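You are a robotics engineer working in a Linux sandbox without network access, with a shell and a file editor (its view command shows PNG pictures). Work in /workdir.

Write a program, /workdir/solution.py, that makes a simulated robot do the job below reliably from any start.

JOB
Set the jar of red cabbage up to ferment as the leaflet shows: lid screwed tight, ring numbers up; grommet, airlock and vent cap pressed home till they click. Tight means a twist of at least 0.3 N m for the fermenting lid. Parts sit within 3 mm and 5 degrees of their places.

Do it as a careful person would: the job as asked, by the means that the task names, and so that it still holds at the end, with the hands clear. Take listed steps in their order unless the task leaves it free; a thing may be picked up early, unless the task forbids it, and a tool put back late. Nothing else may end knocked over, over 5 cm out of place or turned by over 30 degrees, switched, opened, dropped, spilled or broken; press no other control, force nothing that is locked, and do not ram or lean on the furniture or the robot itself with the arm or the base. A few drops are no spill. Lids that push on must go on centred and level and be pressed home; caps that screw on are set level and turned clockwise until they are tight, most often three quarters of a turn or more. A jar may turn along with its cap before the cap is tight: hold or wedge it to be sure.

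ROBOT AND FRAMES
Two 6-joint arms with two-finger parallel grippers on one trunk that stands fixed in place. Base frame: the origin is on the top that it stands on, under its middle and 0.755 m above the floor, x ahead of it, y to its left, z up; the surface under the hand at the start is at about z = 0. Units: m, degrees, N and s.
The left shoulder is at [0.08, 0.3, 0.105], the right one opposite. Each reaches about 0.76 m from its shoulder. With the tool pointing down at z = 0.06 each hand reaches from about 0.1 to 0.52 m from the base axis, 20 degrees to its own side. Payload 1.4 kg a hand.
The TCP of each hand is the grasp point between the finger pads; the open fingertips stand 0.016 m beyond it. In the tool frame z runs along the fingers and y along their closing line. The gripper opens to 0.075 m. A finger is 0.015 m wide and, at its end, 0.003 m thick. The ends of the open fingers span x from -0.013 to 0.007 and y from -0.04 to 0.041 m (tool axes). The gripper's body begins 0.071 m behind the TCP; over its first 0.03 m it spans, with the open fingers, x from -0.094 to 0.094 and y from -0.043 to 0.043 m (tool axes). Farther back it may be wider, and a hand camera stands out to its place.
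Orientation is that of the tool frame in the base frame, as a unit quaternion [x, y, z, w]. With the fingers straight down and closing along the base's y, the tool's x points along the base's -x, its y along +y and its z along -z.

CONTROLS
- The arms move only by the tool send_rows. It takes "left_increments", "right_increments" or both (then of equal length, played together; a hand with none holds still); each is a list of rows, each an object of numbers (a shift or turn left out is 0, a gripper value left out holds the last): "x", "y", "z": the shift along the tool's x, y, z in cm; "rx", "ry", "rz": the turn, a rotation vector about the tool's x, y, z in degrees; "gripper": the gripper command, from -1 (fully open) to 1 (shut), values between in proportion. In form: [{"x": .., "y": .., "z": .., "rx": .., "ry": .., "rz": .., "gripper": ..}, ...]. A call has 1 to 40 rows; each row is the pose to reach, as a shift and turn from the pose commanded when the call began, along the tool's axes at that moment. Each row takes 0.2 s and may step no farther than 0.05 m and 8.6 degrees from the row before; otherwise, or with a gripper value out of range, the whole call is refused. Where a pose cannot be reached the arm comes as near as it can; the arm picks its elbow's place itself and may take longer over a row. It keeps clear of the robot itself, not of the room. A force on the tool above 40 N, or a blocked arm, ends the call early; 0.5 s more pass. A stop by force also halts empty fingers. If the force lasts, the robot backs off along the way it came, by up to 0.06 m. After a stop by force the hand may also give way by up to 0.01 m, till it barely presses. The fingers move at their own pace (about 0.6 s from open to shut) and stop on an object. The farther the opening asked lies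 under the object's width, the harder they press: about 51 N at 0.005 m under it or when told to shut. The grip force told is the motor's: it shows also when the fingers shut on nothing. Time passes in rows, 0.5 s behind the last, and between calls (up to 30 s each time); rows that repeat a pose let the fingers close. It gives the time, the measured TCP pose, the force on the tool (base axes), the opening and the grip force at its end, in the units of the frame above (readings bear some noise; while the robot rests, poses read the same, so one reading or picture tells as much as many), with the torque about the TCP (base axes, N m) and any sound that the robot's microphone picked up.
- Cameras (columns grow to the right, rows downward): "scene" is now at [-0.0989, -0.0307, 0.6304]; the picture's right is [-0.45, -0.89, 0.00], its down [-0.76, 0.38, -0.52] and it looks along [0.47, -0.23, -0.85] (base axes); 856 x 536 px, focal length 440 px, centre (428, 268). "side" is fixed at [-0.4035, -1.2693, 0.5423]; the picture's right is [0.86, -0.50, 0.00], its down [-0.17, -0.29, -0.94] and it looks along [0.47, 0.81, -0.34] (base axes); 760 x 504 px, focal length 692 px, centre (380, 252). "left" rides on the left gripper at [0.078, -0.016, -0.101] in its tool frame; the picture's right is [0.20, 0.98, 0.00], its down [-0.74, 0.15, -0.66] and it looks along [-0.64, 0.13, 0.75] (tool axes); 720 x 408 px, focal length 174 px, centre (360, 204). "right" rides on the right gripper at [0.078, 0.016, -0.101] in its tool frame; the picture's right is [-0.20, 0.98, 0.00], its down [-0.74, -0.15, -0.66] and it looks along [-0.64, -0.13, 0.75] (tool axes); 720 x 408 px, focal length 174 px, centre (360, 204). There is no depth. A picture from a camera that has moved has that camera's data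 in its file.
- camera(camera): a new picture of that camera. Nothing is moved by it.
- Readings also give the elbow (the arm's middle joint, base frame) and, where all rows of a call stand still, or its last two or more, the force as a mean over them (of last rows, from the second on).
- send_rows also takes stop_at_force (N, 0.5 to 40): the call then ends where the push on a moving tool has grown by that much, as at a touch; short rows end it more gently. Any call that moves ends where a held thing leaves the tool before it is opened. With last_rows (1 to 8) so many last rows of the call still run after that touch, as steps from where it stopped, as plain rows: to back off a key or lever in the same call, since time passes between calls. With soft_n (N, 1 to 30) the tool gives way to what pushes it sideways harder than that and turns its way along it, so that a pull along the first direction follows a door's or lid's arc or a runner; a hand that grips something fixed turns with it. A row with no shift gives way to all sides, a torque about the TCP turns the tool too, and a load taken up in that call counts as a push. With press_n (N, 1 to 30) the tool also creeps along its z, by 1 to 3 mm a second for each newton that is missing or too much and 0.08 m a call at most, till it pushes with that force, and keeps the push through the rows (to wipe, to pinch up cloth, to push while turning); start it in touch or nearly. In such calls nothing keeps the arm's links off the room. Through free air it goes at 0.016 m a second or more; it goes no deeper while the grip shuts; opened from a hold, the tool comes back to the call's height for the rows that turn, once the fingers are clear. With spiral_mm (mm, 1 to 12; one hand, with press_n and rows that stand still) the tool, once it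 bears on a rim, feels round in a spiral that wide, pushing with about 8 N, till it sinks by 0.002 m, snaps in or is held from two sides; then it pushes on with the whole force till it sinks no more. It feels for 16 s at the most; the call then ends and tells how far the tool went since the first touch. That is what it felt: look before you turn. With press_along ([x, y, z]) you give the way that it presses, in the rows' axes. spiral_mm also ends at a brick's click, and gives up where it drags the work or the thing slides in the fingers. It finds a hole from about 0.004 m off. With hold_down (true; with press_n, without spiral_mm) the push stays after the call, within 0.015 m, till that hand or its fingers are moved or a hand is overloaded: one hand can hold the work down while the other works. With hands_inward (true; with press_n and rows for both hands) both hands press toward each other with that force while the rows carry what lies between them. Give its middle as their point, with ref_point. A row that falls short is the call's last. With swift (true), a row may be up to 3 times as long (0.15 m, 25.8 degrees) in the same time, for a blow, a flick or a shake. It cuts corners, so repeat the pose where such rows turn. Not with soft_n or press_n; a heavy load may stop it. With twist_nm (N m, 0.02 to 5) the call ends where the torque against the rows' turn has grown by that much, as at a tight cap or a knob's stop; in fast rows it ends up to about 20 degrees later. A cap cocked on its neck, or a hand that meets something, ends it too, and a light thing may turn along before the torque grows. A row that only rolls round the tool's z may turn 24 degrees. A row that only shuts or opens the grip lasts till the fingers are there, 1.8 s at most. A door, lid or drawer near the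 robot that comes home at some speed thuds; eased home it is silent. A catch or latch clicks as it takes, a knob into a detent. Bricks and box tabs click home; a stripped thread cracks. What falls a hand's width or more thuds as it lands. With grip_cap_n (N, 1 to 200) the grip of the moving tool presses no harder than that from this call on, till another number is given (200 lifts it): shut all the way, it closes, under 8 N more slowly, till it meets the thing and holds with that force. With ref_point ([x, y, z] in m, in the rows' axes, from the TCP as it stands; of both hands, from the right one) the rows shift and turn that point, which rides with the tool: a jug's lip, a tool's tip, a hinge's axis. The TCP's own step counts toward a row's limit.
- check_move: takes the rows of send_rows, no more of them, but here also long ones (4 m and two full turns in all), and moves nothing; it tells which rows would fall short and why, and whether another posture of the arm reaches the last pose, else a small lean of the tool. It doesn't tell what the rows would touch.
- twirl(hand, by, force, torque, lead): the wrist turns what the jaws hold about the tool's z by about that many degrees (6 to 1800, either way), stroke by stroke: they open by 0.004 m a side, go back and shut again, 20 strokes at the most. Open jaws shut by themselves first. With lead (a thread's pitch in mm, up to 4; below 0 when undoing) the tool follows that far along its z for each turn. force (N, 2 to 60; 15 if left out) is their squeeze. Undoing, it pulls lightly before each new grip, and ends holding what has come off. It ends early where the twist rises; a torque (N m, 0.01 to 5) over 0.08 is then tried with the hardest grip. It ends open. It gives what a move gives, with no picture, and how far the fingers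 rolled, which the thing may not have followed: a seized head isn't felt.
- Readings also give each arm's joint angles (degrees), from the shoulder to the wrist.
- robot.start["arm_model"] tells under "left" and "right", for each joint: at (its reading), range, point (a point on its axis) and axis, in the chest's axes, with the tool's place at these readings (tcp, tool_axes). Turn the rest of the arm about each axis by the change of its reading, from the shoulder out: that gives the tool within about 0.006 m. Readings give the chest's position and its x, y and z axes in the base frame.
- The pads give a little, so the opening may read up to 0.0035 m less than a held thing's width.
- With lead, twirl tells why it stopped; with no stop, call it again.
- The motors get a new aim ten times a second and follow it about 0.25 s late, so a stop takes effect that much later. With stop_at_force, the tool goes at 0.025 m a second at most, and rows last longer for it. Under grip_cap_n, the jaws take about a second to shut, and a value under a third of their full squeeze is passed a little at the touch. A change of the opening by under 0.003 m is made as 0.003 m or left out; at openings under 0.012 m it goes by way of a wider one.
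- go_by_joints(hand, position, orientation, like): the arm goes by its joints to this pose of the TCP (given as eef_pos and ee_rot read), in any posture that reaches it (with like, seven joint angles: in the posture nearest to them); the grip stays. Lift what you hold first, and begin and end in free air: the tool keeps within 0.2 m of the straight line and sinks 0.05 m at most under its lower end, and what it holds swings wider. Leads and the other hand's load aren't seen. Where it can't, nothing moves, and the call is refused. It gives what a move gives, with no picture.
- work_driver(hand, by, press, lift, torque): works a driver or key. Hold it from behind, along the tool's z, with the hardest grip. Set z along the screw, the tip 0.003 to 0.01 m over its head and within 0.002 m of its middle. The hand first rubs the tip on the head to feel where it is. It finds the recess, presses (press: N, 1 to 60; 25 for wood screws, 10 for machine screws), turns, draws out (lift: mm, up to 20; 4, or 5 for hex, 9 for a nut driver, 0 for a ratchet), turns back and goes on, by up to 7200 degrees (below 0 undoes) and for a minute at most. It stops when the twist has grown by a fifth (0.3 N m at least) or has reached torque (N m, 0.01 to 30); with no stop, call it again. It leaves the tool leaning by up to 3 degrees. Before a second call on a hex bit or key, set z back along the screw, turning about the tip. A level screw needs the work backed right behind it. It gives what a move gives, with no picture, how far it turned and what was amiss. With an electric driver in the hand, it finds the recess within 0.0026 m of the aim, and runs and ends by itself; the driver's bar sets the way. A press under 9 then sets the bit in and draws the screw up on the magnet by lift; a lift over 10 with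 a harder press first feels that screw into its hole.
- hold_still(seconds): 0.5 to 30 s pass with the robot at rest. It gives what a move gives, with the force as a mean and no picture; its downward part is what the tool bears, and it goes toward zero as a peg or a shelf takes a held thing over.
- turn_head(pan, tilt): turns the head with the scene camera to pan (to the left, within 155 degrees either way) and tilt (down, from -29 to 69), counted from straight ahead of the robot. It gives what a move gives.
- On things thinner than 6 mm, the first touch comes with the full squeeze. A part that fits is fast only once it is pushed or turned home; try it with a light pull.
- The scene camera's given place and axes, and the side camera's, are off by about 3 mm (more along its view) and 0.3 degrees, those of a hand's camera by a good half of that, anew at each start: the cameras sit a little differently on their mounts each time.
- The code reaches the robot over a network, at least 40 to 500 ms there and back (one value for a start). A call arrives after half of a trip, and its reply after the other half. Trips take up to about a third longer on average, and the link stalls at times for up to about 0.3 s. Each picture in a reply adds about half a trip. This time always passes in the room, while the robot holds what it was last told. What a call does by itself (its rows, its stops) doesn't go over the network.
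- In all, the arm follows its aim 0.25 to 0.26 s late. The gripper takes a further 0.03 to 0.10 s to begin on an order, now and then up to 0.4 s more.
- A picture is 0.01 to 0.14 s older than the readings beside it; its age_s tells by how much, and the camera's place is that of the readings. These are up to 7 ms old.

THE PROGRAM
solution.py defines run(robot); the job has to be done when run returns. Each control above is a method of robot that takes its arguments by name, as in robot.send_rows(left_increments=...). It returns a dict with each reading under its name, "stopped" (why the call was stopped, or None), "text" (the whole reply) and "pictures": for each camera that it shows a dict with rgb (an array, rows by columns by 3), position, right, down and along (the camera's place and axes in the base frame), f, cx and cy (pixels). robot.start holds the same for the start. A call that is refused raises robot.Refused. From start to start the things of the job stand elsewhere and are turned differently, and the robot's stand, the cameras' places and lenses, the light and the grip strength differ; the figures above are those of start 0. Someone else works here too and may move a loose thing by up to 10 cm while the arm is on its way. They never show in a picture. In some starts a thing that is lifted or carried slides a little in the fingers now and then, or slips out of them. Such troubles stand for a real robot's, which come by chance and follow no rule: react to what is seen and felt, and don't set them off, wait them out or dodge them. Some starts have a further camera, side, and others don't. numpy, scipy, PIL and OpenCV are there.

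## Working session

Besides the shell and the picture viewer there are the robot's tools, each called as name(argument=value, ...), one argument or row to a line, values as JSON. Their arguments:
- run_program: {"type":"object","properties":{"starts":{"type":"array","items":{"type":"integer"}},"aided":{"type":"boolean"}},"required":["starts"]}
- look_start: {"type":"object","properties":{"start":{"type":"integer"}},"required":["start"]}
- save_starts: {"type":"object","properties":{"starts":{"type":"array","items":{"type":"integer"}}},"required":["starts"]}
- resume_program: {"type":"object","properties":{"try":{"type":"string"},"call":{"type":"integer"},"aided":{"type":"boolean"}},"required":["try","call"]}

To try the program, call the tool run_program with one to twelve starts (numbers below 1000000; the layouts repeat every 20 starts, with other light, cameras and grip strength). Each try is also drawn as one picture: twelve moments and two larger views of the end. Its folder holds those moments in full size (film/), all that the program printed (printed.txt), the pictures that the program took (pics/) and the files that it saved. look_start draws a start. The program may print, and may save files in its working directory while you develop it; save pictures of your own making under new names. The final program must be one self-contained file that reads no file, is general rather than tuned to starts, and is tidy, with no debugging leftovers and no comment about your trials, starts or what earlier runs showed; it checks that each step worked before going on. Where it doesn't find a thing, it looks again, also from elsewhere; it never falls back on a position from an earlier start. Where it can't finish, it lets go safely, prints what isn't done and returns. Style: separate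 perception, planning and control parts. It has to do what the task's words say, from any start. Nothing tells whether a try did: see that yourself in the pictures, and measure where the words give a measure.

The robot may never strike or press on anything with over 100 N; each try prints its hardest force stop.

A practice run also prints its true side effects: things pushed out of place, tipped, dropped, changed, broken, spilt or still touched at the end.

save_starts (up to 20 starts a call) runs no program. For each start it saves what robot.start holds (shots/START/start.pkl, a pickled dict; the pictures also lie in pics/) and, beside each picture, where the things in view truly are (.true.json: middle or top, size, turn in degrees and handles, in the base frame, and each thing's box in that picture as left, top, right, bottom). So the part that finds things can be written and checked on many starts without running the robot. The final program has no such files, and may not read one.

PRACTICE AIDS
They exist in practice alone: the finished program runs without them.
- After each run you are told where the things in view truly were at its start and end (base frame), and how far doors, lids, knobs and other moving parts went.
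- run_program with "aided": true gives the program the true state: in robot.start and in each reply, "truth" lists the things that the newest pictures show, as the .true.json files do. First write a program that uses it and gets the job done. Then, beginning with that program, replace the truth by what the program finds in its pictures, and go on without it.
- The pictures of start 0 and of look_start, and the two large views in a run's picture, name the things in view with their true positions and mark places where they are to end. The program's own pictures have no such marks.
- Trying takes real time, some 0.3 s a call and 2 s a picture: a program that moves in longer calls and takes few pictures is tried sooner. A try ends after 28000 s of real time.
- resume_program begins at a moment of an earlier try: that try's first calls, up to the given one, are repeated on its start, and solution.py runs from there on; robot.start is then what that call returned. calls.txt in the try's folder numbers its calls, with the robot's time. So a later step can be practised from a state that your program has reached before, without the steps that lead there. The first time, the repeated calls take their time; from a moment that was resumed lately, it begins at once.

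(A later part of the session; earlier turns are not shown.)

```bash
cd /workdir && cat src/p0_geometry.py src/p1_things.py src/p1_z_parts.py
```

```text
"""Sets a jar of red cabbage up to ferment, in the order of its leaflet.

The file has five parts: geometry, models (of the things and the robot), perception, planning
and control. The job itself is put together from them at the end.

Lengths are in metres and angles in radians, except in tables marked mm. The world frame has its
origin on the table under the middle of the board, x across the board and z up.
"""
import copy
import itertools

import cv2
import numpy as np
from scipy.linalg import block_diag
from scipy.sparse.csgraph import dijkstra
from scipy.spatial import ConvexHull
from scipy.spatial.transform import Rotation

# ======================================================================================
# Geometry
# ======================================================================================

MM = 1e-3
DEG = np.pi / 180
UP = np.array([0.0, 0.0, 1.0])
X, Y, Z = 0, 1, 2


def norm(v):
    return np.linalg.norm(v, axis=-1)


def unit(v):
    return v / (norm(v)[..., None] + 1e-12)


def dot(a, b):
    return (a * b).sum(-1)


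def angle_between(a, b):
    return np.arccos(np.clip(dot(unit(a), unit(b)), -1, 1))


def pose(place=(0, 0, 0), axes=np.eye(3)):
    """4 x 4 pose(s) from a place and a rotation matrix."""
    place, axes = np.asarray(place, float), np.asarray(axes, float)
    out = np.zeros(np.broadcast_shapes(place.shape[:-1], axes.shape[:-2]) + (4, 4))
    out[..., :3, :3], out[..., :3, 3], out[..., 3, 3] = axes, place, 1
    return out


def turn(axis, angle):
    """Pose(s) of a turn about the X, Y or Z axis."""
    i, j = (axis + 1) % 3, (axis + 2) % 3
    out = np.zeros(np.shape(angle) + (4, 4))
    out[..., axis, axis] = out[..., 3, 3] = 1
    out[..., i, i] = out[..., j, j] = np.cos(angle)
    out[..., j, i] = np.sin(angle)
    out[..., i, j] = -out[..., j, i]
    return out


def inverse(T):
    axes = np.swapaxes(T[..., :3, :3], -1, -2)
    return pose(-(axes @ T[..., :3, 3:])[..., 0], axes)


def apply(T, points):
    """Points (n x 3) carried by one pose or by each of many."""
    return np.asarray(points, float) @ np.swapaxes(T[..., :3, :3], -1, -2) + T[..., None, :3, 3]


def spin(vector):
    """Rotation matrix of a rotation vector."""
    return cv2.Rodrigues(np.asarray(vector, float))[0]


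def spin_vector(axes):
    return Rotation.from_matrix(axes).as_rotvec()


def nudged(T, step):
    """A pose shifted by step[:3] and turned about its own origin by step[3:], in world axes."""
    return pose(T[:3, 3] + step[:3], spin(step[3:]) @ T[:3, :3])


def difference(A, B):
    """The step that nudges pose B to pose A."""
    return np.r_[A[:3, 3] - B[:3, 3], spin_vector(A[:3, :3] @ B[:3, :3].T)]


def carried(lever):
    """The matrix that turns a step of a body into the step of a frame that rides on it, a lever away."""
    rates = np.eye(6)
    rates[:3, 3:] = np.cross(lever, np.eye(3))
    return rates


def in_axes_of(T):
    """The matrix that turns a step along a pose's own axes into one along the world's."""
    return np.kron(np.eye(2), T[:3, :3])


def along_axis(place, axis):
    """A pose whose z is the given axis and whose y is level."""
    axis = unit(np.asarray(axis, float))
    side = np.cross(UP, axis)
    side = unit(side) if norm(side) > 1e-6 else np.array([0.0, 1.0, 0.0])
    return pose(place, np.c_[np.cross(side, axis), side, axis])


def grid(*values):
    """Every combination of the values, as one flat array for each."""
    return [a.ravel() for a in np.meshgrid(*values, indexing="ij")]


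def circle(radius, spacing):
    """Angles that divide a circle into arcs of about a length."""
    return np.linspace(0, 2 * np.pi, max(14, int(2 * np.pi * radius / spacing)), endpoint=False)


def spread_of(place, tilt):
    """The covariance of a pose from the spread of its place and of its tilt."""
    return np.diag(np.r_[np.broadcast_to(place, 3), np.broadcast_to(tilt, 3)] ** 2)


def robust_weight(residual, scale):
    return 1 / (1 + (residual / scale) ** 2) ** 2


class Block:
    """A convex body, kept as its corners and the planes that bound it."""

    def __init__(self, corners, planes=None):
        self.corners = np.asarray(corners, float)
        if planes is None:
            planes = np.unique(np.round(ConvexHull(self.corners).equations, 6), axis=0)
        self.planes = planes

    @classmethod
    def box(cls, xs, ys, zs):
        """From its spans in mm."""
        return cls(np.transpose(grid(xs, ys, zs)) * MM)

    @classmethod
    def drum(cls, x, y, radius, zs):
        """An upright cylinder, in mm."""
        around, z = grid(np.arange(10) * np.pi / 5, zs)
        return cls(np.c_[x + radius * np.cos(around), y + radius * np.sin(around), z] * MM)

    def moved(self, T):
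        return Block(apply(T, self.corners), self.planes @ inverse(T))

    def grown(self, margin):
        return Block(self.corners, self.planes - (0, 0, 0, margin))

    def distance(self, points):
        """How far points lie outside; near the corners it errs on the short side."""
        return (points @ self.planes[:, :3].T + self.planes[:, 3]).max(-1)

    def hides(self, eye, points):
        """Which points lie behind the body as seen from the eye."""
        height = self.planes[:, :3] @ eye + self.planes[:, 3]
        rate = (points - eye) @ self.planes[:, :3].T
        crossing = -height / np.where(np.abs(rate) < 1e-12, 1e-12, rate)
        enter = np.where(rate < 0, crossing, 0).max(-1)
        leave = np.where(rate < 0, 1, crossing).min(-1)
        return enter < leave


# ======================================================================================
# Models: the board and what is fixed to it
# ======================================================================================

BOARD_HALF = np.array([120, 310]) * MM
BOARD_TOP = 12 * MM
BOARD_COLOUR = np.array([110.0, 122.0, 106.0])
JAR_RIM = 136 * MM
WORK_AREA = np.array([330, 640]) * MM
LEAFLET_FACE = np.array([(266.8, -140, 3.3), (266.8, 280.4, 3.3), (418.1, 280.4, 265.6), (418.1, -140, 265.6)]) * MM

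BOARD = Block.box((-120, 120), (-310, 310), (-10, 12))
HOLDER = Block.box((-56, 56), (-56, 56), (0, 38))
CABBAGE = Block.box((-44, 44), (-44, 44), (12, 86))
GLASS = Block.drum(0, 0, 50, (80, 138))
SOCKETS = [Block.drum(50, -120, 17, (0, 32)), Block.drum(-69, -201, 15, (0, 20))]
BACKDROP = [Block.box((258, 700), (-900, 900), (0, 130)), Block.box((300, 700), (-900, 900), (0, 450))]
HEAD_POST = Block.drum(-20, 0, 70, (0, 700))
SCREENS = [BOARD.grown(-2 * MM), Block(np.r_[LEAFLET_FACE, LEAFLET_FACE + (0.1, 0, 0)])]


def ground(points):
    """The height of board or table under some points."""
    inside = (BOARD_HALF - np.abs(points[..., :2])).min(-1)
    return BOARD_TOP * np.clip(inside / (1.5 * MM), 0, 1)


def board_edges(eye):
    """Lines (from, to, side on which it is darker) that can be seen from the eye whatever the
    stage of the job: the outlines of board, holder and leaflet."""
    lines = []
    for k, sign in zip(*grid((X, Y), (-1, 1))):
        out, run = np.eye(3)[k] * sign, np.eye(3)[1 - k]
        if eye @ out > BOARD_HALF[k]:
            middle, dark = out * (BOARD_HALF[k] - 0.4 * MM) + 11.2 * MM * UP, out - UP
        else:
            middle = out * (BOARD_HALF[k] - 2.4 * MM) + 10 * MM * UP
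            dark = unit(np.cross(eye - middle, run))
            dark *= np.sign(dark @ out)
            middle += 2 * MM * dark
        lines.append((middle - run * BOARD_HALF[1 - k], middle + run * BOARD_HALF[1 - k], dark))
        if eye @ out > 70 * MM:
            middle = (55.6 * out + 36.6 * UP) * MM
            lines.append((middle - run * 52 * MM, middle + run * 52 * MM, out - UP))
    for a, b in zip(LEAFLET_FACE, np.roll(LEAFLET_FACE, -1, 0)):
        lines.append((a, b, unit(a + b - 2 * LEAFLET_FACE.mean(0))))
    return lines


# ======================================================================================
# Models: the parts
# ======================================================================================

class Shape:
    """A solid of revolution, given by its section (radius, height in mm; anticlockwise).
    Its frame lies on its axis at half its height, with z toward the end that is to be on top."""

    def __init__(self, section):
        section = np.array(section, float) * MM
        self.radius, self.height = section.max(0)
        self.section = section - (0, self.height / 2)
        self.reach = norm(self.section).max()
        self.normals = unit(np.roll(self.section, -1, 0) - self.section)[:, ::-1] * (1, -1)
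        self.cell = 0.25 * MM
        self.filled = np.zeros((int(self.radius / self.cell) + 3, int(self.height / self.cell) + 5), np.uint8)
        cv2.fillPoly(self.filled, [np.round(section[:, ::-1] / self.cell + (2, 0)).astype(np.int32)], 1)
        self.outlines = {}
        around, k = grid(np.arange(12) * np.pi / 6, np.flatnonzero(section[:, 0] > 0))
        self.corners = self.revolve(self.section[k], around)
        self.spacing = np.clip(self.reach / 11, 1.2 * MM, 3.5 * MM)
        rings = np.concatenate([np.linspace(a, b, int(norm(b - a) / self.spacing) + 1, endpoint=False)
                                for a, b in zip(self.section, np.roll(self.section, -1, 0))])
        self.surface = np.concatenate([self.revolve(ring, circle(ring[0], self.spacing)) for ring in rings])
        radii, heights = np.nonzero(self.filled)
        self.centre_of_mass = UP * ((np.average(heights, weights=radii) - 2) * self.cell - self.height / 2)

    @staticmethod
    def revolve(in_section, around):
        radius, height = np.moveaxis(np.asarray(in_section), -1, 0)
        return np.stack(np.broadcast_arrays(radius * np.cos(around), radius * np.sin(around), height), -1)

    def contains(self, points):
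        i = np.minimum(norm(points[..., :2]) / self.cell + 0.5, self.filled.shape[0] - 1).astype(int)
        j = np.clip((points[..., 2] + self.height / 2) / self.cell + 2.5, 0, self.filled.shape[1] - 1).astype(int)
        return self.filled[i, j] > 0

    def distance(self, points):
        """How far points (in the shape's frame) lie outside the solid."""
        flat = np.stack([norm(points[..., :2]), points[..., 2]], -1)[..., None, :] - self.section
        sides = np.roll(self.section, -1, 0) - self.section
        share = np.clip(dot(flat, sides) / dot(sides, sides), 0, 1)
        return norm(flat - share[..., None] * sides).min(-1) * np.where(self.contains(points), -1, 1)

    def outline(self, T, eye):
        """The edges that show from the eye when the shape has pose T: their points, runs and outward
        directions in the world, and which of them lie against the background."""
        local = apply(inverse(T), [eye])[0]
        key = (round(np.arctan2(local[2], norm(local[:2])) / (2 * DEG)), round(np.log(norm(local)) / 0.15))
        if key not in self.outlines:
            self.outlines[key] = self.trace(self.revolve(
                np.exp(key[1] * 0.15) * np.array([np.cos(key[0] * 2 * DEG), np.sin(key[0] * 2 * DEG)]), 0))
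        points, runs, outs, outer = self.outlines[key]
        T = T @ turn(Z, np.arctan2(local[1], local[0]))
        return apply(T, points), runs @ T[:3, :3].T, outs @ T[:3, :3].T, outer

    def trace(self, eye):
        """Rims and flanks as seen from an eye in the shape's x-z plane."""
        found = []
        for i, (corner, normal) in enumerate(zip(self.section, self.normals)):
            before, after = self.normals[i - 1], self.section[(i + 1) % len(self.section)]
            if corner[0] > 0 and before[0] * normal[1] - before[1] * normal[0] > 0:
                around = circle(corner[0], self.spacing)
                points = self.revolve(corner, around)
                faces = sum(dot(self.revolve(n, around), eye - points) > 0 for n in (before, normal))
                sharp = (faces == 1) | ((faces == 2) & (before @ normal < 0.5))
                found.append([a[sharp] for a in (points, self.revolve((1, 0), around + np.pi / 2),
                                                 self.revolve(unit(before + normal), around), faces == 1)])
            grazing = (normal @ corner - normal[1] * eye[2]) / (normal[0] * eye[0] + 1e-12)
            if normal[0] > 0.05 and abs(grazing) < 1:
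                count = max(1, int(norm(after - corner) / self.spacing))
                share, around = grid((np.arange(count) + 0.5) / count, np.arccos(grazing) * np.array([-1, 1]))
                found.append([self.revolve(corner + share[:, None] * (after - corner), around),
                              self.revolve(unit(after - corner), around), self.revolve(normal, around), share > 0])
        points, runs, outs, rims = (np.concatenate(column) for column in zip(*found))
        rays = unit(eye - points)[:, None] * np.arange(0, 2 * self.reach, 0.8 * MM)[:, None]
        hidden = self.contains((points + 0.6 * MM * outs)[:, None] + rays).any(1)
        outer = rims & ~self.contains((points + 1.5 * MM * outs)[:, None] - rays).any(1)
        return [a[~hidden] for a in (points, runs, outs, outer)]


class Solid:
    """A shape at a pose; it serves wherever a Block does."""

    def __init__(self, shape, T):
        self.shape, self.T = shape, T
        self.corners = apply(T, shape.corners)

    def moved(self, T):
        return Solid(self.shape, T @ self.T)

    def distance(self, points):
        local = apply(inverse(self.T), points)
        distance = norm(local) - self.shape.reach
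        near = distance < 30 * MM
        distance[near] = self.shape.distance(local[near])
        return distance

    def hides(self, eye, points):
        eye, points = apply(inverse(self.T), [eye])[0], apply(inverse(self.T), points)
        rays, reach = unit(points - eye), self.shape.reach
        near = norm(np.cross(rays, eye)) < reach
        lengths = -dot(rays[near], eye)[:, None] + np.arange(-reach, reach, 1 * MM)
        inside = self.shape.contains(eye + rays[near, None] * lengths[..., None])
        near[near] = (inside & (lengths < norm(points[near] - eye)[:, None])).any(1)
        return near


class Colour:
    """A range of colours: middle and spread of log(red/green), log(blue/green) and log(brightness),
    and how the first two drift with the third."""

    def __init__(self, middle, spread, drift):
        self.middle = np.float32(middle)
        self.whiten = np.float32(np.array([(1, 0, 0), (0, 1, 0), (-drift[0], -drift[1], 1)]) / spread)

    @staticmethod
    def of(rgb):
        red, green, blue = np.moveaxis(np.maximum(rgb, 0) + 6, -1, 0)
        return np.log(np.stack([red / green, blue / green, (red + green + blue) / 360], -1))

    def misfit(self, colours):
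        return np.square((colours - self.middle) @ self.whiten) @ np.ones(3, np.float32)


GROUNDS = (Colour((-0.09, -0.16, -0.3), (0.022, 0.03, 0.35), (-0.06, 0.11)),
           Colour((0.43, -0.35, -0.95), (0.1, 0.11, 0.4), (-0.2, 0.12)))


class Part:
    """What is known of a part beforehand. `rests` are the tilts of its axis (degrees) at which it can
    lie still, each with a handicap for being unusual. Its weight is in newtons."""

    def __init__(self, name, section, colour, rests, weight=0.1):
        self.name, self.shape, self.colour, self.weight = name, Shape(section), colour, weight
        self.rests = {tilt * DEG: handicap for tilt, handicap in rests.items()}


PLATE = Part("press plate", [(0, 0), (35.1, 0), (35.1, 2.6), (6.2, 2.6), (6.2, 42), (0, 42)],
             Colour((-0.41, -0.72, -0.5), (0.065, 0.11, 0.4), (0.08, 0.34)), {0: 0, 126: 0.05})
WEIGHT = Part("stoneware weight", [(7.1, 0), (33, 0), (33, 12.5), (12.9, 12.5), (12.9, 31), (7.1, 31)],
              Colour((0.115, -0.325, -0.15), (0.03, 0.036, 0.35), (-0.06, 0.14)), {0: 0, 90: 0.08, 137: 0.05, 180: 0.08}, 1.1)
LID = Part("fermenting lid", [(7.2, 16), (41.5, 16), (41.5, 0), (44.9, 0), (44.9, 19), (21.5, 19), (21.5, 37.7),
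                              (15.8, 37.7), (15.8, 49), (7.2, 49)],
           Colour((0.04, -0.12, 0.05), (0.027, 0.032, 0.33), (-0.06, 0.11)), {0: 0, 141: 0.05, 180: 0.08}, 0.35)
RING = Part("day counter ring", [(16.55, 0), (25.9, 0), (25.9, 10), (16.55, 10)],
            Colour((-0.39, 0.35, -0.6), (0.13, 0.11, 0.55), (0.21, -0.12)), {0: 0, 90: 0.08})
GROMMET = Part("grommet", [(4.6, 0), (6.2, 0), (6.2, 9.5), (11.6, 9.5), (11.6, 17), (4.6, 17)],
               Colour((0.05, -0.085, -1.6), (0.05, 0.055, 0.38), (-0.04, 0.04)), {0: 0, 60: 0.06, 90: 0.03, 180: 0.06})
AIRLOCK = Part("airlock", [(0, 0), (2.3, 0), (3.9, 2.7), (3.9, 14.8), (8.2, 14.8), (8.2, 19.4), (15, 26.2), (15, 77),
                           (14, 77), (14, 30), (0, 30)],
               Colour((-0.04, -0.05, 0.3), (0.03, 0.027, 0.24), (-0.03, 0.06)), {90: 0, 180: 0.08})
FLOAT = Part("airlock float", [(0, 26.5), (7.4, 26.5), (7.4, 0), (9.8, 0), (9.8, 28), (0, 28)],
             Colour((0.245, -1.25, -0.35), (0.055, 0.25, 0.45), (-0.04, 0.16)), {0: 0, 90: 0.03})
CAP = Part("vent cap", [(0, 8), (16.5, 8), (16.5, 0), (19.1, 0), (19.1, 11), (0, 11)],
           Colour((1.1, -0.22, -0.55), (0.17, 0.06, 0.42), (-0.11, 0.14)), {0: 0, 90: 0.08})
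PARTS = (PLATE, RING, CAP, FLOAT, WEIGHT, LID, AIRLOCK, GROMMET)
ROLLERS = (GROMMET, AIRLOCK, FLOAT)
JAR = Part("jar", [(38.1, 0), (39.6, 0), (39.6, 2.2), (38.1, 2.2)],
           Colour((0.02, -0.09, 0.15), (0.07, 0.05, 0.3), (0, 0.05)), {})
JAR_WALL = Solid(Shape([(37.5, 0), (54, 0), (54, 30), (41, 38), (40, 52), (37.5, 52)]), pose((0, 0, 111 * MM)))


class Step:
    """How a part is held and where it goes. Lengths are given in mm.

    `width` is the part's where it is gripped, with the fingertips one of the heights `tips` over its
    foot, and `crown` the opening at which both fingertips bear on its top. `entry` and `seat` are the
    heights of its foot over the foot of its base where the two begin to overlap and where it is home.
    `bore` is the radius on which they fit, below zero if the part goes into its base and not over
    it, and `play` the gap between them.
    """

    def __init__(self, part, base, finish, width, tips, crown, leans, squeeze, entry, seat, bore, play):
        self.part, self.base, self.finish = part, base, finish
        self.tips, self.leans, self.squeeze = np.array(tips) * MM, np.array(leans) * DEG, squeeze
        self.width, self.crown, self.entry, self.seat = np.array([width, crown, entry, seat]) * MM
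        self.bore, self.play = bore * MM, play * MM

    def goal(self, base_pose, height):
        """The part's pose with its foot at a height over the foot of its base."""
        return base_pose @ pose((0, 0, height + (self.part.shape.height - self.base.shape.height) / 2))

    def offset(self, base_pose, part_pose):
        """Where the part's foot is, in the axes of its base and from the foot of that."""
        foot = apply(inverse(base_pose) @ part_pose, [(0, 0, -self.part.shape.height / 2)])[0]
        return foot + (0, 0, self.base.shape.height / 2)

    def engaged(self, base_pose, part_pose):
        """Whether the part has gone into its base, or over it."""
        offset = self.offset(base_pose, part_pose)
        depth = self.entry - offset[Z]
        return (3 * MM < depth < self.entry - self.seat + 8 * MM and norm(offset[:2]) < self.play + 4 * MM + 0.2 * depth
                and angle_between(base_pose[:3, Z], part_pose[:3, Z]) < 20 * DEG)


STEEP, MIDDLING, SLOPING = (15, 8, 22, 0, 30), (18, 12, 25, 6, 32), (30, 24, 36, 18, 44)
SIDEWAYS = (75, 65, 85, 55, 95, 110, -75, -65, -85, -55, -95, -110)
LEAFLET = (
    #    part    base     finish   width tips          crown leans             squeeze entry seat  bore   play
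    Step(PLATE,   JAR,     "loose", 12.4, [24],         0,  STEEP,               30, 2.2, -42.5, -35.1, 2.4),
    Step(WEIGHT,  PLATE,   "loose", 25.8, [16],         17, STEEP,               50, 42,  3.2,   7.1,   0.9),
    Step(LID,     JAR,     "screw", 45.0, [22],         20, STEEP,               50, 2.2, -13.6, 41.5,  1.2),
    Step(RING,    LID,     "set",   51.8, [2],          39, MIDDLING,            25, 49,  37.7,  16.5,  0.8),
    Step(GROMMET, LID,     "click", 23.2, [10.5],       13, MIDDLING + SIDEWAYS, 5,  49,  41,    -6.2,  1.0),
    Step(AIRLOCK, GROMMET, "click", 30.0, [42, 54, 32], 26, SIDEWAYS,            50, 17,  2.2,   -3.9,  2.0),
    Step(FLOAT,   AIRLOCK, "drop",  19.8, [16],         0,  SLOPING + SIDEWAYS,  15, 77,  33.5,  -9.9,  3.1),
    Step(CAP,     AIRLOCK, "click", 38.2, [2],          13, SLOPING,             25, 77,  69,    16.5,  1.2),
)
STEP_OF = {step.part: step for step in LEAFLET}


def home(part):
    """The pose at which a part is to end."""
    if part is JAR:
        return pose((0, 0, JAR_RIM))
    return STEP_OF[part].goal(home(STEP_OF[part].base), STEP_OF[part].seat)
```

```bash
cd /workdir && cat src/p2_robot.py src/p3_views.py
```

```text
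# ======================================================================================
# Models: the robot
# ======================================================================================

SIDES = ("left", "right")
JOINT_AXES = (Z, Y, Y, Y, Z, X)
STIFFNESS = np.array([80.0, 80.0, 80.0, 10.0, 10.0, 10.0])
FULL_OPENING = 75 * MM

# One finger in the tool frame, with its pad on y = 0 (mm).
FINGER = np.array([(7, 0, 16), (-3, 0, 16), (7, 3, 16), (-3, 3, 16), (9.5, 0, -2), (10, 0, -68), (9.5, 25, -66),
                   (9.5, 19, -47), (-13, 0, 5), (-64, 0, -68), (-55, 20, -68)]) * MM
FINGERTIP = FINGER[[0, 1, 4, 8]]
FINGERS = {sign: Block(FINGER * (1, sign, 1)) for sign in (-1, 1)}
HAND_BODY = [Block.box((-84, -2), (-54, 54), (-102, -64)), Block.drum(-44, 0, 33, (-200, -100))]
HAND_CAMERA = [Block.box((60, 96), (-34, 34), (-122, -88)), Block.box((-20, 70), (-22, 22), (-150, -112))]
ARM_LINKS = {0: Block.drum(0, 0, 55, (-105, 40)),
             1: Block.box((-30, 295), (-42, 42), (-36, 36)),
             2: Block.box((-30, 285), (-40, 40), (-30, 75)),
             3: Block.box((-30, 105), (-40, 40), (-55, 55))}


FINGER_BACK = np.array([(-4.1, -1.9, 8), (-51.2, 1.1, -45)]) * MM
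FINGER_FRONT = np.array([(7, 1.5, 14), (9.6, 2.8, -2), (10.1, 5, -17), (9.6, 11.8, -32), (9.2, 18.1, -46)]) * MM


def finger_edges(eye):
    """The outlines of the open fingers, in the tool frame, as the hand's camera sees them."""
    lines = []
    for sign in (-1, 1):
        for corners, out in ((FINGER_BACK, -1), (FINGER_FRONT, 1)):
            corners = (corners + (0, FULL_OPENING / 2, 0)) * (1, sign, 1)
            lines += [(a, b, (0, out * sign, 0)) for a, b in zip(corners, corners[1:])]
    return lines


class Arm:
    """Kinematics of one arm as its motors tell them, in the robot's base frame.

    The joints are a turn about the vertical, three about parallel level axes, a sideways swing
    and a roll. Their angles count from the arm stretched out along x.
    """

    def __init__(self, model, chest):
        live = [i for i, axis in enumerate(model["axis"]) if any(axis)]
        point = np.array(model["point"])[live] + chest
        axis = unit(np.array(model["axis"])[live])
        at = np.array(model["at"])[live] * DEG
        wrist = point[4] + axis[4] * dot(point[5] - point[4], axis[4])
        self.start_pose = pose(np.array(model["tcp"]) + chest,
                               Rotation.from_matrix(np.transpose(model["tool_axes"])).as_matrix())
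        self.foot = np.r_[point[0, :2], point[1, 2]]
        heading = np.arctan2(-axis[1, 0], axis[1, 1])
        spans = np.diff([self.foot, point[1], point[2], point[3], wrist], axis=0) @ turn(Z, heading)[:3, :3]
        pitch = np.arctan2(-spans[1:, 2], spans[1:, 0])
        self.links = np.r_[0, np.hypot(spans[:, 0], spans[:, 2]), 0]
        self.tool = np.eye(4)
        swing = np.arcsin(dot(self.start_pose[:3, 2], axis[1]))
        q = np.r_[heading, pitch[0], np.diff(pitch), swing, 0]
        sign = np.sign([dot(frame[:3, k], a) for frame, k, a in zip(self.chain(q), JOINT_AXES, axis)])
        q[5] = sign[5] * at[5]
        self.tool = inverse(self.chain(q)[-1]) @ self.start_pose
        ends = (np.array(model["range"])[live] * DEG - at[:, None]) * sign[:, None] + q[:, None]
        self.low, self.high = ends.min(1), ends.max(1)
        self.low[2] = max(self.low[2], 12 * DEG)

    def chain(self, q):
        """The frames of the six links and of the tool."""
        frames = [pose(self.foot)]
        for i, axis in enumerate(JOINT_AXES):
            joint = turn(axis, q[..., i])
            joint[..., 0, 3] = self.links[i]
            frames.append(frames[-1] @ joint)
        return frames[1:] + [frames[-1] @ self.tool]

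    def forward(self, q):
        return self.chain(q)[-1]

    def joints_for(self, T):
        """Joint angles (elbow up) for tool pose(s); NaN where the arm is too short."""
        wrist = T @ inverse(self.tool)
        offset = wrist[..., :3, 3] - self.foot
        heading = np.arctan2(offset[..., 1], offset[..., 0])
        axes = turn(Z, -heading) @ wrist
        swing = np.arcsin(np.clip(axes[..., 1, 0], -1, 1))
        pitch = np.arctan2(-axes[..., 2, 0], axes[..., 0, 0])
        rest = turn(Z, -swing) @ turn(Y, -pitch) @ axes
        _, shoulder, upper, fore, last, _ = self.links
        out = norm(offset[..., :2]) - shoulder - last * np.cos(pitch)
        down = -offset[..., 2] - last * np.sin(pitch)
        bend = (out ** 2 + down ** 2 - upper ** 2 - fore ** 2) / (2 * upper * fore)
        elbow = np.arccos(np.where(np.abs(bend) < 1, bend, np.nan))
        lift = np.arctan2(down, out) - np.arctan2(fore * np.sin(elbow), upper + fore * np.cos(elbow))
        return np.stack([heading, lift, elbow, pitch - lift - elbow, swing,
                         np.arctan2(rest[..., 2, 1], rest[..., 1, 1])], -1)

    def margin(self, q):
        """The angle left to the nearest joint limit."""
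        return np.nan_to_num(np.minimum(q - self.low, self.high - q).min(-1), nan=-1.0)

    @staticmethod
    def jacobian(frames, point):
        """Shift of a point that rides with the tool, and the tool's turn, for each joint's turn."""
        axes = np.stack([f[..., :3, k] for f, k in zip(frames, JOINT_AXES)], -2)
        levers = point[..., None, :] - np.stack([f[..., :3, 3] for f in frames[:6]], -2)
        return np.swapaxes(np.concatenate([np.cross(axes, levers), axes], -1), -1, -2)


class CameraModel:
    """An uncertain state that turns a reading into a camera's true pose."""

    def __init__(self, state, spread):
        self.state, self.first_cov = state, np.diag(np.square(spread))
        self.cov = self.first_cov.copy()

    def predict(self, reading):
        """The camera's world pose and its covariance."""
        T, by_state = self.camera(reading, self.state)
        return T, by_state @ self.cov @ by_state.T

    def learn(self, camera, measured, information, pull):
        """Takes in what a picture tells, as normal equations for a step from the measured pose.
        A surprise makes the model less sure of what it knew before."""
        for doubt in (0.001, 0.02, 0.2, 1.0):
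            state, prior = self.state, np.linalg.inv(self.cov + doubt * self.first_cov)
            for _ in range(3):
                T, by_state = camera(state)
                total = prior + by_state.T @ information @ by_state
                state = state + np.linalg.solve(total, by_state.T @ (pull + information @ difference(measured, T))
                                                + prior @ (self.state - state))
            if (state - self.state) @ prior @ (state - self.state) < 12:
                break
        self.state, self.cov = state, np.linalg.inv(total)


class HeadModel(CameraModel):
    """Where the scene camera truly is, given where it is said to be."""

    def __init__(self, base):
        super().__init__(np.zeros(6), np.repeat([4 * MM, 0.4 * DEG], 3))
        self.base = base

    def expect(self, told):
        self.cov += 0.02 * self.first_cov
        return told

    def camera(self, told, state):
        """The camera's world pose and its derivative by the state."""
        T = self.base @ told
        return T @ nudged(np.eye(4), state), in_axes_of(T)


class ArmModel(CameraModel):
    """Where an arm truly is, given its readings. Every picture of its camera refines the state:
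    offsets of the joints, their sag under gravity, their play, and the poses of foot and camera."""

    OFFSET, SAG, PLAY, FOOT, MOUNT = (slice(i, i + 6) for i in range(0, 30, 6))
    PLAY_SPREAD = np.array([0.15, 0.06, 0.06, 0.12, 0.12, 0.15]) * DEG

    def __init__(self, arm, base, told_camera):
        self.arm, self.base = arm, base
        self.mount = inverse(arm.start_pose) @ told_camera
        self.seen_at = arm.joints_for(arm.start_pose)
        state = np.zeros(30)
        state[self.OFFSET] = np.array([0, 0.25, 0.9, 0, 0, 0]) * DEG
        state[self.SAG] = np.array([0, 0.5, -1.2, 3.5, 4.5, 1.5]) * DEG
        state[self.FOOT] = (0, 0, 0, 0, -1 * DEG, 0)
        super().__init__(state, np.r_[np.array([0.7, 0.7, 0.7, 3, 1.5, 4]) * DEG,
                                      np.array([0.1, 1, 1, 1.5, 1.5, 1.5]) * DEG, self.PLAY_SPREAD,
                                      np.array([6, 6, 3]) * MM, np.array([0.4, 0.5, 0.5]) * DEG,
                                      np.array([1.7, 1.7, 2.5]) * MM, [0.2 * DEG] * 3])

    def lever(self, q):
        frames = self.arm.chain(q)
        return -self.arm.jacobian(frames, frames[-1][..., :3, 3])[..., 2, :]

    def bend(self, q, state):
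        return state[self.OFFSET] + state[self.PLAY] + state[self.SAG] * self.lever(q)

    def stand(self, state):
        foot = pose(self.arm.foot)
        return self.base @ nudged(foot, state[self.FOOT]) @ inverse(foot)

    def chain(self, q, state=None):
        """World frames of the links and the tool at these readings."""
        state = self.state if state is None else state
        stand = self.stand(state)
        return [stand @ frame for frame in self.arm.chain(q + self.bend(q, state))]

    def tool(self, q):
        return self.chain(q)[-1]

    def joints_for(self, T):
        """The readings at which the tool has the given world pose(s)."""
        true = self.arm.joints_for(inverse(self.stand(self.state)) @ T)
        return true - self.bend(true - self.bend(true, self.state), self.state)

    def torques(self, q, point, force):
        """The joint torques that give a force at a point of the tool frame."""
        frames = self.chain(q)
        rates = self.arm.jacobian(frames, apply(frames[-1], [point])[..., 0, :])[..., :3, :]
        return (np.asarray(force)[..., None] * rates).sum(-2)

    def lens(self, state=None):
        """The camera's pose in the tool frame."""
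        return self.mount @ nudged(np.eye(4), (self.state if state is None else state)[self.MOUNT])

    def mounting(self, state):
        """That pose and its derivative by the state."""
        T = self.lens(state)
        return T, np.hstack([np.zeros((6, 24)), in_axes_of(T)])

    def expect(self, q):
        """Gets ready for a new picture: the play of the joints that have moved is unknown again."""
        kept = np.ones(30)
        kept[self.PLAY] = np.exp(-np.abs(q - self.seen_at) / (np.array([1, 8, 8, 8, 8, 8]) * DEG) - 0.03)
        self.state *= kept
        self.cov *= np.outer(kept, kept)
        self.cov[self.PLAY, self.PLAY] += np.diag((1 - kept[self.PLAY] ** 2) * self.PLAY_SPREAD ** 2)
        self.seen_at = q
        return q

    def camera(self, q, state):
        """The camera's world pose and its derivative by the state."""
        frames = self.chain(q, state)
        T = frames[-1] @ self.lens(state)
        by_joint = self.arm.jacobian(frames, T[:3, 3])
        by_foot = carried(T[:3, 3] - frames[0][:3, 3]) @ in_axes_of(self.base)
        return T, np.hstack([by_joint, by_joint * self.lever(q), by_joint, by_foot, in_axes_of(T)])

    def blocks(self, q, opening, with_camera=True):
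        """The arm's bodies in the world."""
        frames = self.chain(q)
        hand = [finger.moved(pose((0, sign * opening / 2, 0))) for sign, finger in FINGERS.items()] + HAND_BODY
        hand += HAND_CAMERA if with_camera else []
        return [b.moved(frames[-1]) for b in hand] + [b.moved(frames[i]) for i, b in ARM_LINKS.items()]


# ======================================================================================
# Perception: pictures and where they were taken from
# ======================================================================================

class View:
    """A picture, the world pose of its camera, and the bodies that hide things from it."""

    def __init__(self, name, picture):
        self.name = name
        self.image = picture["rgb"].astype(np.float32)
        self.size = np.array(self.image.shape[1::-1])
        self.focal = picture["f"]
        self.centre = np.array([picture["cx"], picture["cy"]]) - 0.5
        axes = np.c_[picture["right"], picture["down"], picture["along"]]
        self.told = pose(picture["position"], Rotation.from_matrix(axes).as_matrix())
        self.T = self.told
        self.blocks = []
        self.maps = {}

    @property
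    def eye(self):
        return self.T[:3, 3]

    def project(self, points, T=None):
        local = apply(inverse(self.T if T is None else T), points)
        return local[..., :2] / np.maximum(local[..., 2:], 1e-3) * self.focal + self.centre

    def depth(self, points):
        return (points - self.eye) @ self.T[:3, 2]

    def frames(self, points, border=4):
        """Which points lie in the picture."""
        at = self.project(points)
        return (self.depth(points) > 0.02) & ((at > border) & (at < self.size - 1 - border)).all(-1)

    def sees(self, points, more=()):
        """Which points lie in the picture with nothing known in front of them."""
        seen = self.frames(points)
        for block in (*self.blocks, *more):
            seen &= ~block.hides(self.eye, points)
        return seen

    @staticmethod
    def sample(image, at):
        flat = at.reshape(-1, at.shape[-2], 2).astype(np.float32)
        values = cv2.remap(image, flat, None, cv2.INTER_LINEAR, borderMode=cv2.BORDER_REPLICATE)
        return values.reshape(at.shape[:-1] + image.shape[2:])

    def greenness(self):
        """Tells board and leaflet from the wooden table, whatever the light."""
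        smooth = cv2.GaussianBlur(self.image, (0, 0), 1.0) + 4
        return np.log(smooth[..., 1] / smooth[..., 0])

    def across(self, points, runs, outs):
        """Where edges appear, and the direction in the picture that leads out across them."""
        at = self.project(points)
        normal = unit(self.project(points + 1e-4 * runs) - at)[:, ::-1] * (1, -1)
        return at, normal * np.sign(dot(self.project(points + 1e-4 * outs) - at, normal))[:, None]

    def profiles(self, image, at, normal, offsets):
        """The image along short lines across edges, each a mean of three side by side."""
        line = at[:, None] + offsets[:, None] * normal[:, None]
        run = (normal[:, ::-1] * (1, -1))[:, None]
        return sum(self.sample(image, line + k * run) for k in (-1, 0, 1)) / 3

    def slope(self, points, normal):
        """Pixels that a point moves along the normal for each metre that it moves in the world."""
        local = apply(inverse(self.T), points)
        rate = np.c_[normal, -dot(normal, local[:, :2]) / local[:, 2]] * (self.focal / local[:, 2:])
        return rate @ self.T[:3, :3].T


def peak(score, offsets, reach):
    """The best offset of each row, between samples, favouring those near zero; and its score."""
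    best = (score * np.exp(-0.5 * (offsets / reach) ** 2))[:, 1:-1].argmax(1) + 1
    before, at, after = (score[np.arange(len(score)), best + k] for k in (-1, 0, 1))
    shift = np.clip((before - after) / np.minimum(before - 2 * at + after, -1e-9) / 2, -1, 1)
    return offsets[best] + shift * (offsets[1] - offsets[0]), np.where(at >= np.maximum(before, after) * 0.9, at, 0)


def spread_along(lines, spacing):
    """Points along lines, with each one's run, outward direction and the number of its line."""
    parts = []
    for number, (a, b, out) in enumerate(lines):
        count = max(2, int(norm(b - a) / spacing))
        parts.append((a + (b - a) * np.linspace(0.04, 0.96, count)[:, None], np.tile(unit(b - a), (count, 1)),
                      np.tile(out, (count, 1)), np.full(count, number)))
    return [np.concatenate(column) for column in zip(*parts)]


def brightness_edges(view, points, runs, outs, reach):
    """Finds where it gets darker across the given edges. Gives which were found, where, and their normals."""
    if "brightness" not in view.maps:
        view.maps["brightness"] = view.image @ np.array([0, 0.6, 0.4], np.float32)
    at, normal = view.across(points, runs, outs)
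    offsets = np.arange(-reach - 1, reach + 1.1, 0.5)
    level = view.profiles(view.maps["brightness"], at, normal, offsets)
    offset, fall = peak(level[:, :-2] - level[:, 2:], offsets[1:-1], reach)
    return fall > np.maximum(3, 0.05 * level.mean(1)), at + offset[:, None] * normal, normal


def colour_edges(view, points, runs, outs, reach):
    """The same for the edges of something dull grey against any other colour."""
    at, normal = view.across(points, runs, outs)
    offsets = np.arange(-reach - 2, reach + 2.1, 0.5)
    rgb = view.profiles(view.image, at, normal, offsets)
    grey = np.exp(-np.square(np.ptp(rgb, axis=-1) / 25) - np.square(rgb.mean(-1) / 110))
    offset, change = peak(norm(rgb[:, 5:-3] - rgb[:, 3:-5]) * grey[:, :-8], offsets[4:-4], reach)
    return change > 2.5, at + offset[:, None] * normal, normal


def find_board(view):
    """The board's rough pose in the base frame, from a picture whose pose is taken as told."""
    cell, count = 5 * MM, 300
    middle = np.array([0.3, 0.0, BOARD_TOP])
    x, y = grid(*[(np.arange(count) - count / 2) * cell] * 2)
    size = np.round(2 * BOARD_HALF[::-1] / cell).astype(int)
    green, best = view.greenness(), (0.0, None)
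    green = np.clip(green - np.percentile(green, 96), -0.5, 0) + 0.25

    def summed(image, grow):
        return cv2.boxFilter(image, -1, tuple(int(s) for s in size + grow), normalize=False,
                             borderType=cv2.BORDER_CONSTANT)

    for yaw in np.arange(-90, 90, 3) * DEG:
        frame = pose(middle) @ turn(Z, yaw)
        points = apply(frame, np.c_[x, y, 0 * x]).reshape(count, count, 3)
        level = view.sample(green, view.project(points)) * view.frames(points)
        score = (summed(level, 0) - 0.8 * (summed(level, 12) - summed(level, 0))) / size.prod()
        index = np.unravel_index(score.argmax(), score.shape)
        if score[index] > best[0]:
            best = score[index], pose(points[index] * (1, 1, 0), frame[:3, :3])
    return best[1] if best[0] > 0.08 else None


def lock_on(view, cov, rng):
    """A pose near the view's own under which the board's outline roughly fits the picture."""
    points, runs, outs, _ = spread_along(board_edges(view.eye), 15 * MM)
    seen = view.sees(points)
    if seen.sum() < 10:
        return view.T
    normal = view.across(points[seen], runs[seen], outs[seen])[1]
    green, mean, spread = view.greenness(), np.zeros(6), cov * 1.5
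    for width in (16, 10, 6, 4, 3):
        steps = rng.multivariate_normal(mean, spread, 400)
        tried = pose(view.eye + steps[:, :3], Rotation.from_rotvec(steps[:, 3:]).as_matrix() @ view.T[:3, :3])
        at = view.project(points[seen], tried)
        framed = ((at > 0) & (at < view.size)).all(-1)
        smooth = cv2.GaussianBlur(green, (0, 0), width / 3)
        step = view.sample(smooth, at - width / 2 * normal) - view.sample(smooth, at + width / 2 * normal)
        score = np.where(framed, np.clip(step, -0.2, 0.5), 0.15).mean(1) - 0.002 * dot(steps, steps @ np.linalg.inv(cov))
        elite = steps[np.argsort(-score)[:30]]
        mean, spread = elite.mean(0), np.cov(elite.T) + 0.1 * spread
    return nudged(view.T, mean)


def fit_lines(view, lines_from, find_edges, spacing, guess, cov, reaches):
    """Moves the view to where known lines fall on edges of its picture. Gives the share of them
    that fit and the normal equations for a further step."""
    prior = np.linalg.inv(cov)
    for reach in reaches:
        edges = spread_along(lines_from(view.eye), spacing)
        seen = view.sees(edges[0])
        if seen.sum() < 15:
            return 0.0, None, None
        points, runs, outs, line = (column[seen] for column in edges)
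        found, target, normal = find_edges(view, points, runs, outs, reach)
        variance = 0.6 ** 2 + 0.25 ** 2 * np.bincount(line)[line]
        for again in (True, True, True, False):
            misses = dot(target - view.project(points), normal)
            slope = view.slope(points, normal)
            rows = -np.c_[slope, np.cross(points - view.eye, slope)]
            weight = found * robust_weight(misses, 0.45 * reach) / variance
            information, pull = rows.T @ (rows * weight[:, None]), rows.T @ (weight * misses)
            if again:
                view.T = nudged(view.T, np.linalg.solve(information + prior, pull + prior @ difference(guess, view.T)))
    return np.mean(found & (np.abs(misses) < 0.7)), information, pull


def localise(view, model, reading, rng):
    """Sets the view's pose from the fixed edges in it and teaches the camera's model what they show."""
    guess, cov = model.predict(reading)
    doubt = np.sqrt(np.diag(cov))
    view.T, cov = guess, cov + spread_of(2 * MM, 0.3 * DEG)
    if (doubt[3:].max() + doubt[:3].max() / 0.3) * view.focal > 4:
        view.T = lock_on(view, cov, rng)
    view.fit, information, pull = fit_lines(view, board_edges, brightness_edges, 8 * MM, guess, cov, (6, 4, 3, 2))
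    if view.fit > 0.5:
        model.learn(lambda state: model.camera(reading, state), view.T, information, pull)
    view.T, view.cov = model.predict(reading)
    view.cov = 2 * view.cov + spread_of(0.4 * MM, 0.08 * DEG)


def check_mount(view, model):
    """Teaches an arm's model how its camera is mounted, from the open fingers in the picture."""
    view, guess = copy.copy(view), model.lens()
    view.T, view.blocks = guess, []
    cov = model.first_cov[model.MOUNT, model.MOUNT] * 1.5
    share, information, pull = fit_lines(view, finger_edges, colour_edges, 1.5 * MM, guess, cov, (10, 7, 5, 3, 2))
    if share > 0.7:
        model.learn(model.mounting, view.T, information / 3, pull / 3)


def board_gain(view):
    """Gains for red, green and blue that give the board its own colour, if enough of it is seen."""
    x, y = grid(np.linspace(-1, 1, 12) * (BOARD_HALF[X] - 0.01), np.linspace(-1, 1, 30) * (BOARD_HALF[Y] - 0.01))
    points = np.c_[x, y, np.full(len(x), BOARD_TOP)]
    points = points[view.sees(points)]
    if len(points) < 30:
        return None
    colours = view.sample(view.image, view.project(points)) + 1
    level = colours.mean(1, keepdims=True)
    colour = np.median(colours / level, 0) * np.percentile(level, 65)
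    return (BOARD_COLOUR / colour).astype(np.float32)


class Sight:
    """Turns pictures into views with known poses and even colours."""

    def __init__(self, arms, start_pictures):
        self.arms = arms
        self.lenses = {side: View(side, start_pictures[side]) for side in SIDES}
        self.base, self.models = None, {}
        self.gains = {name: [] for name in (*SIDES, "scene")}
        self.rng = np.random.default_rng(0)

    def anchor(self, picture):
        """Fixes the world frame to the board in a scene picture. Tells whether that worked."""
        view = View("scene", picture)
        board = find_board(view)
        if board is None:
            return False
        model = HeadModel(inverse(board))
        model.cov *= 9
        view.T, view.blocks = model.predict(view.told)[0], [HOLDER, CABBAGE, GLASS]
        localise(view, model, view.told, self.rng)
        if view.fit < 0.5:
            return False
        board = view.told @ inverse(view.T)
        base = inverse(pose(board[:3, 3] * (1, 1, 0)) @ turn(Z, np.arctan2(board[1, 0], board[0, 0])))
        self.base = base
        self.models = {side: ArmModel(self.arms[side], base, self.lenses[side].told) for side in SIDES}
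        self.models["scene"] = HeadModel(base)
        return True

    def view(self, name, picture, joints, openings, things=()):
        view, model = View(name, picture), self.models[name]
        reading = model.expect(view.told if name == "scene" else joints[name])

        def opaque():
            arms = [self.models[side].blocks(joints[side], openings[side], side != name) for side in SIDES]
            return [HOLDER, CABBAGE, *arms[0], *arms[1]]

        if name != "scene" and openings[name] > FULL_OPENING - 1 * MM:
            check_mount(view, model)
        view.blocks = [*opaque(), GLASS, *things]
        localise(view, model, reading, self.rng)
        gain = board_gain(view) if view.fit > 0.5 else None
        if gain is not None:
            self.gains[name].append(gain)
        if self.gains[name]:
            view.image = view.image * np.median(self.gains[name], 0)
        view.blocks = opaque()
        return view
```

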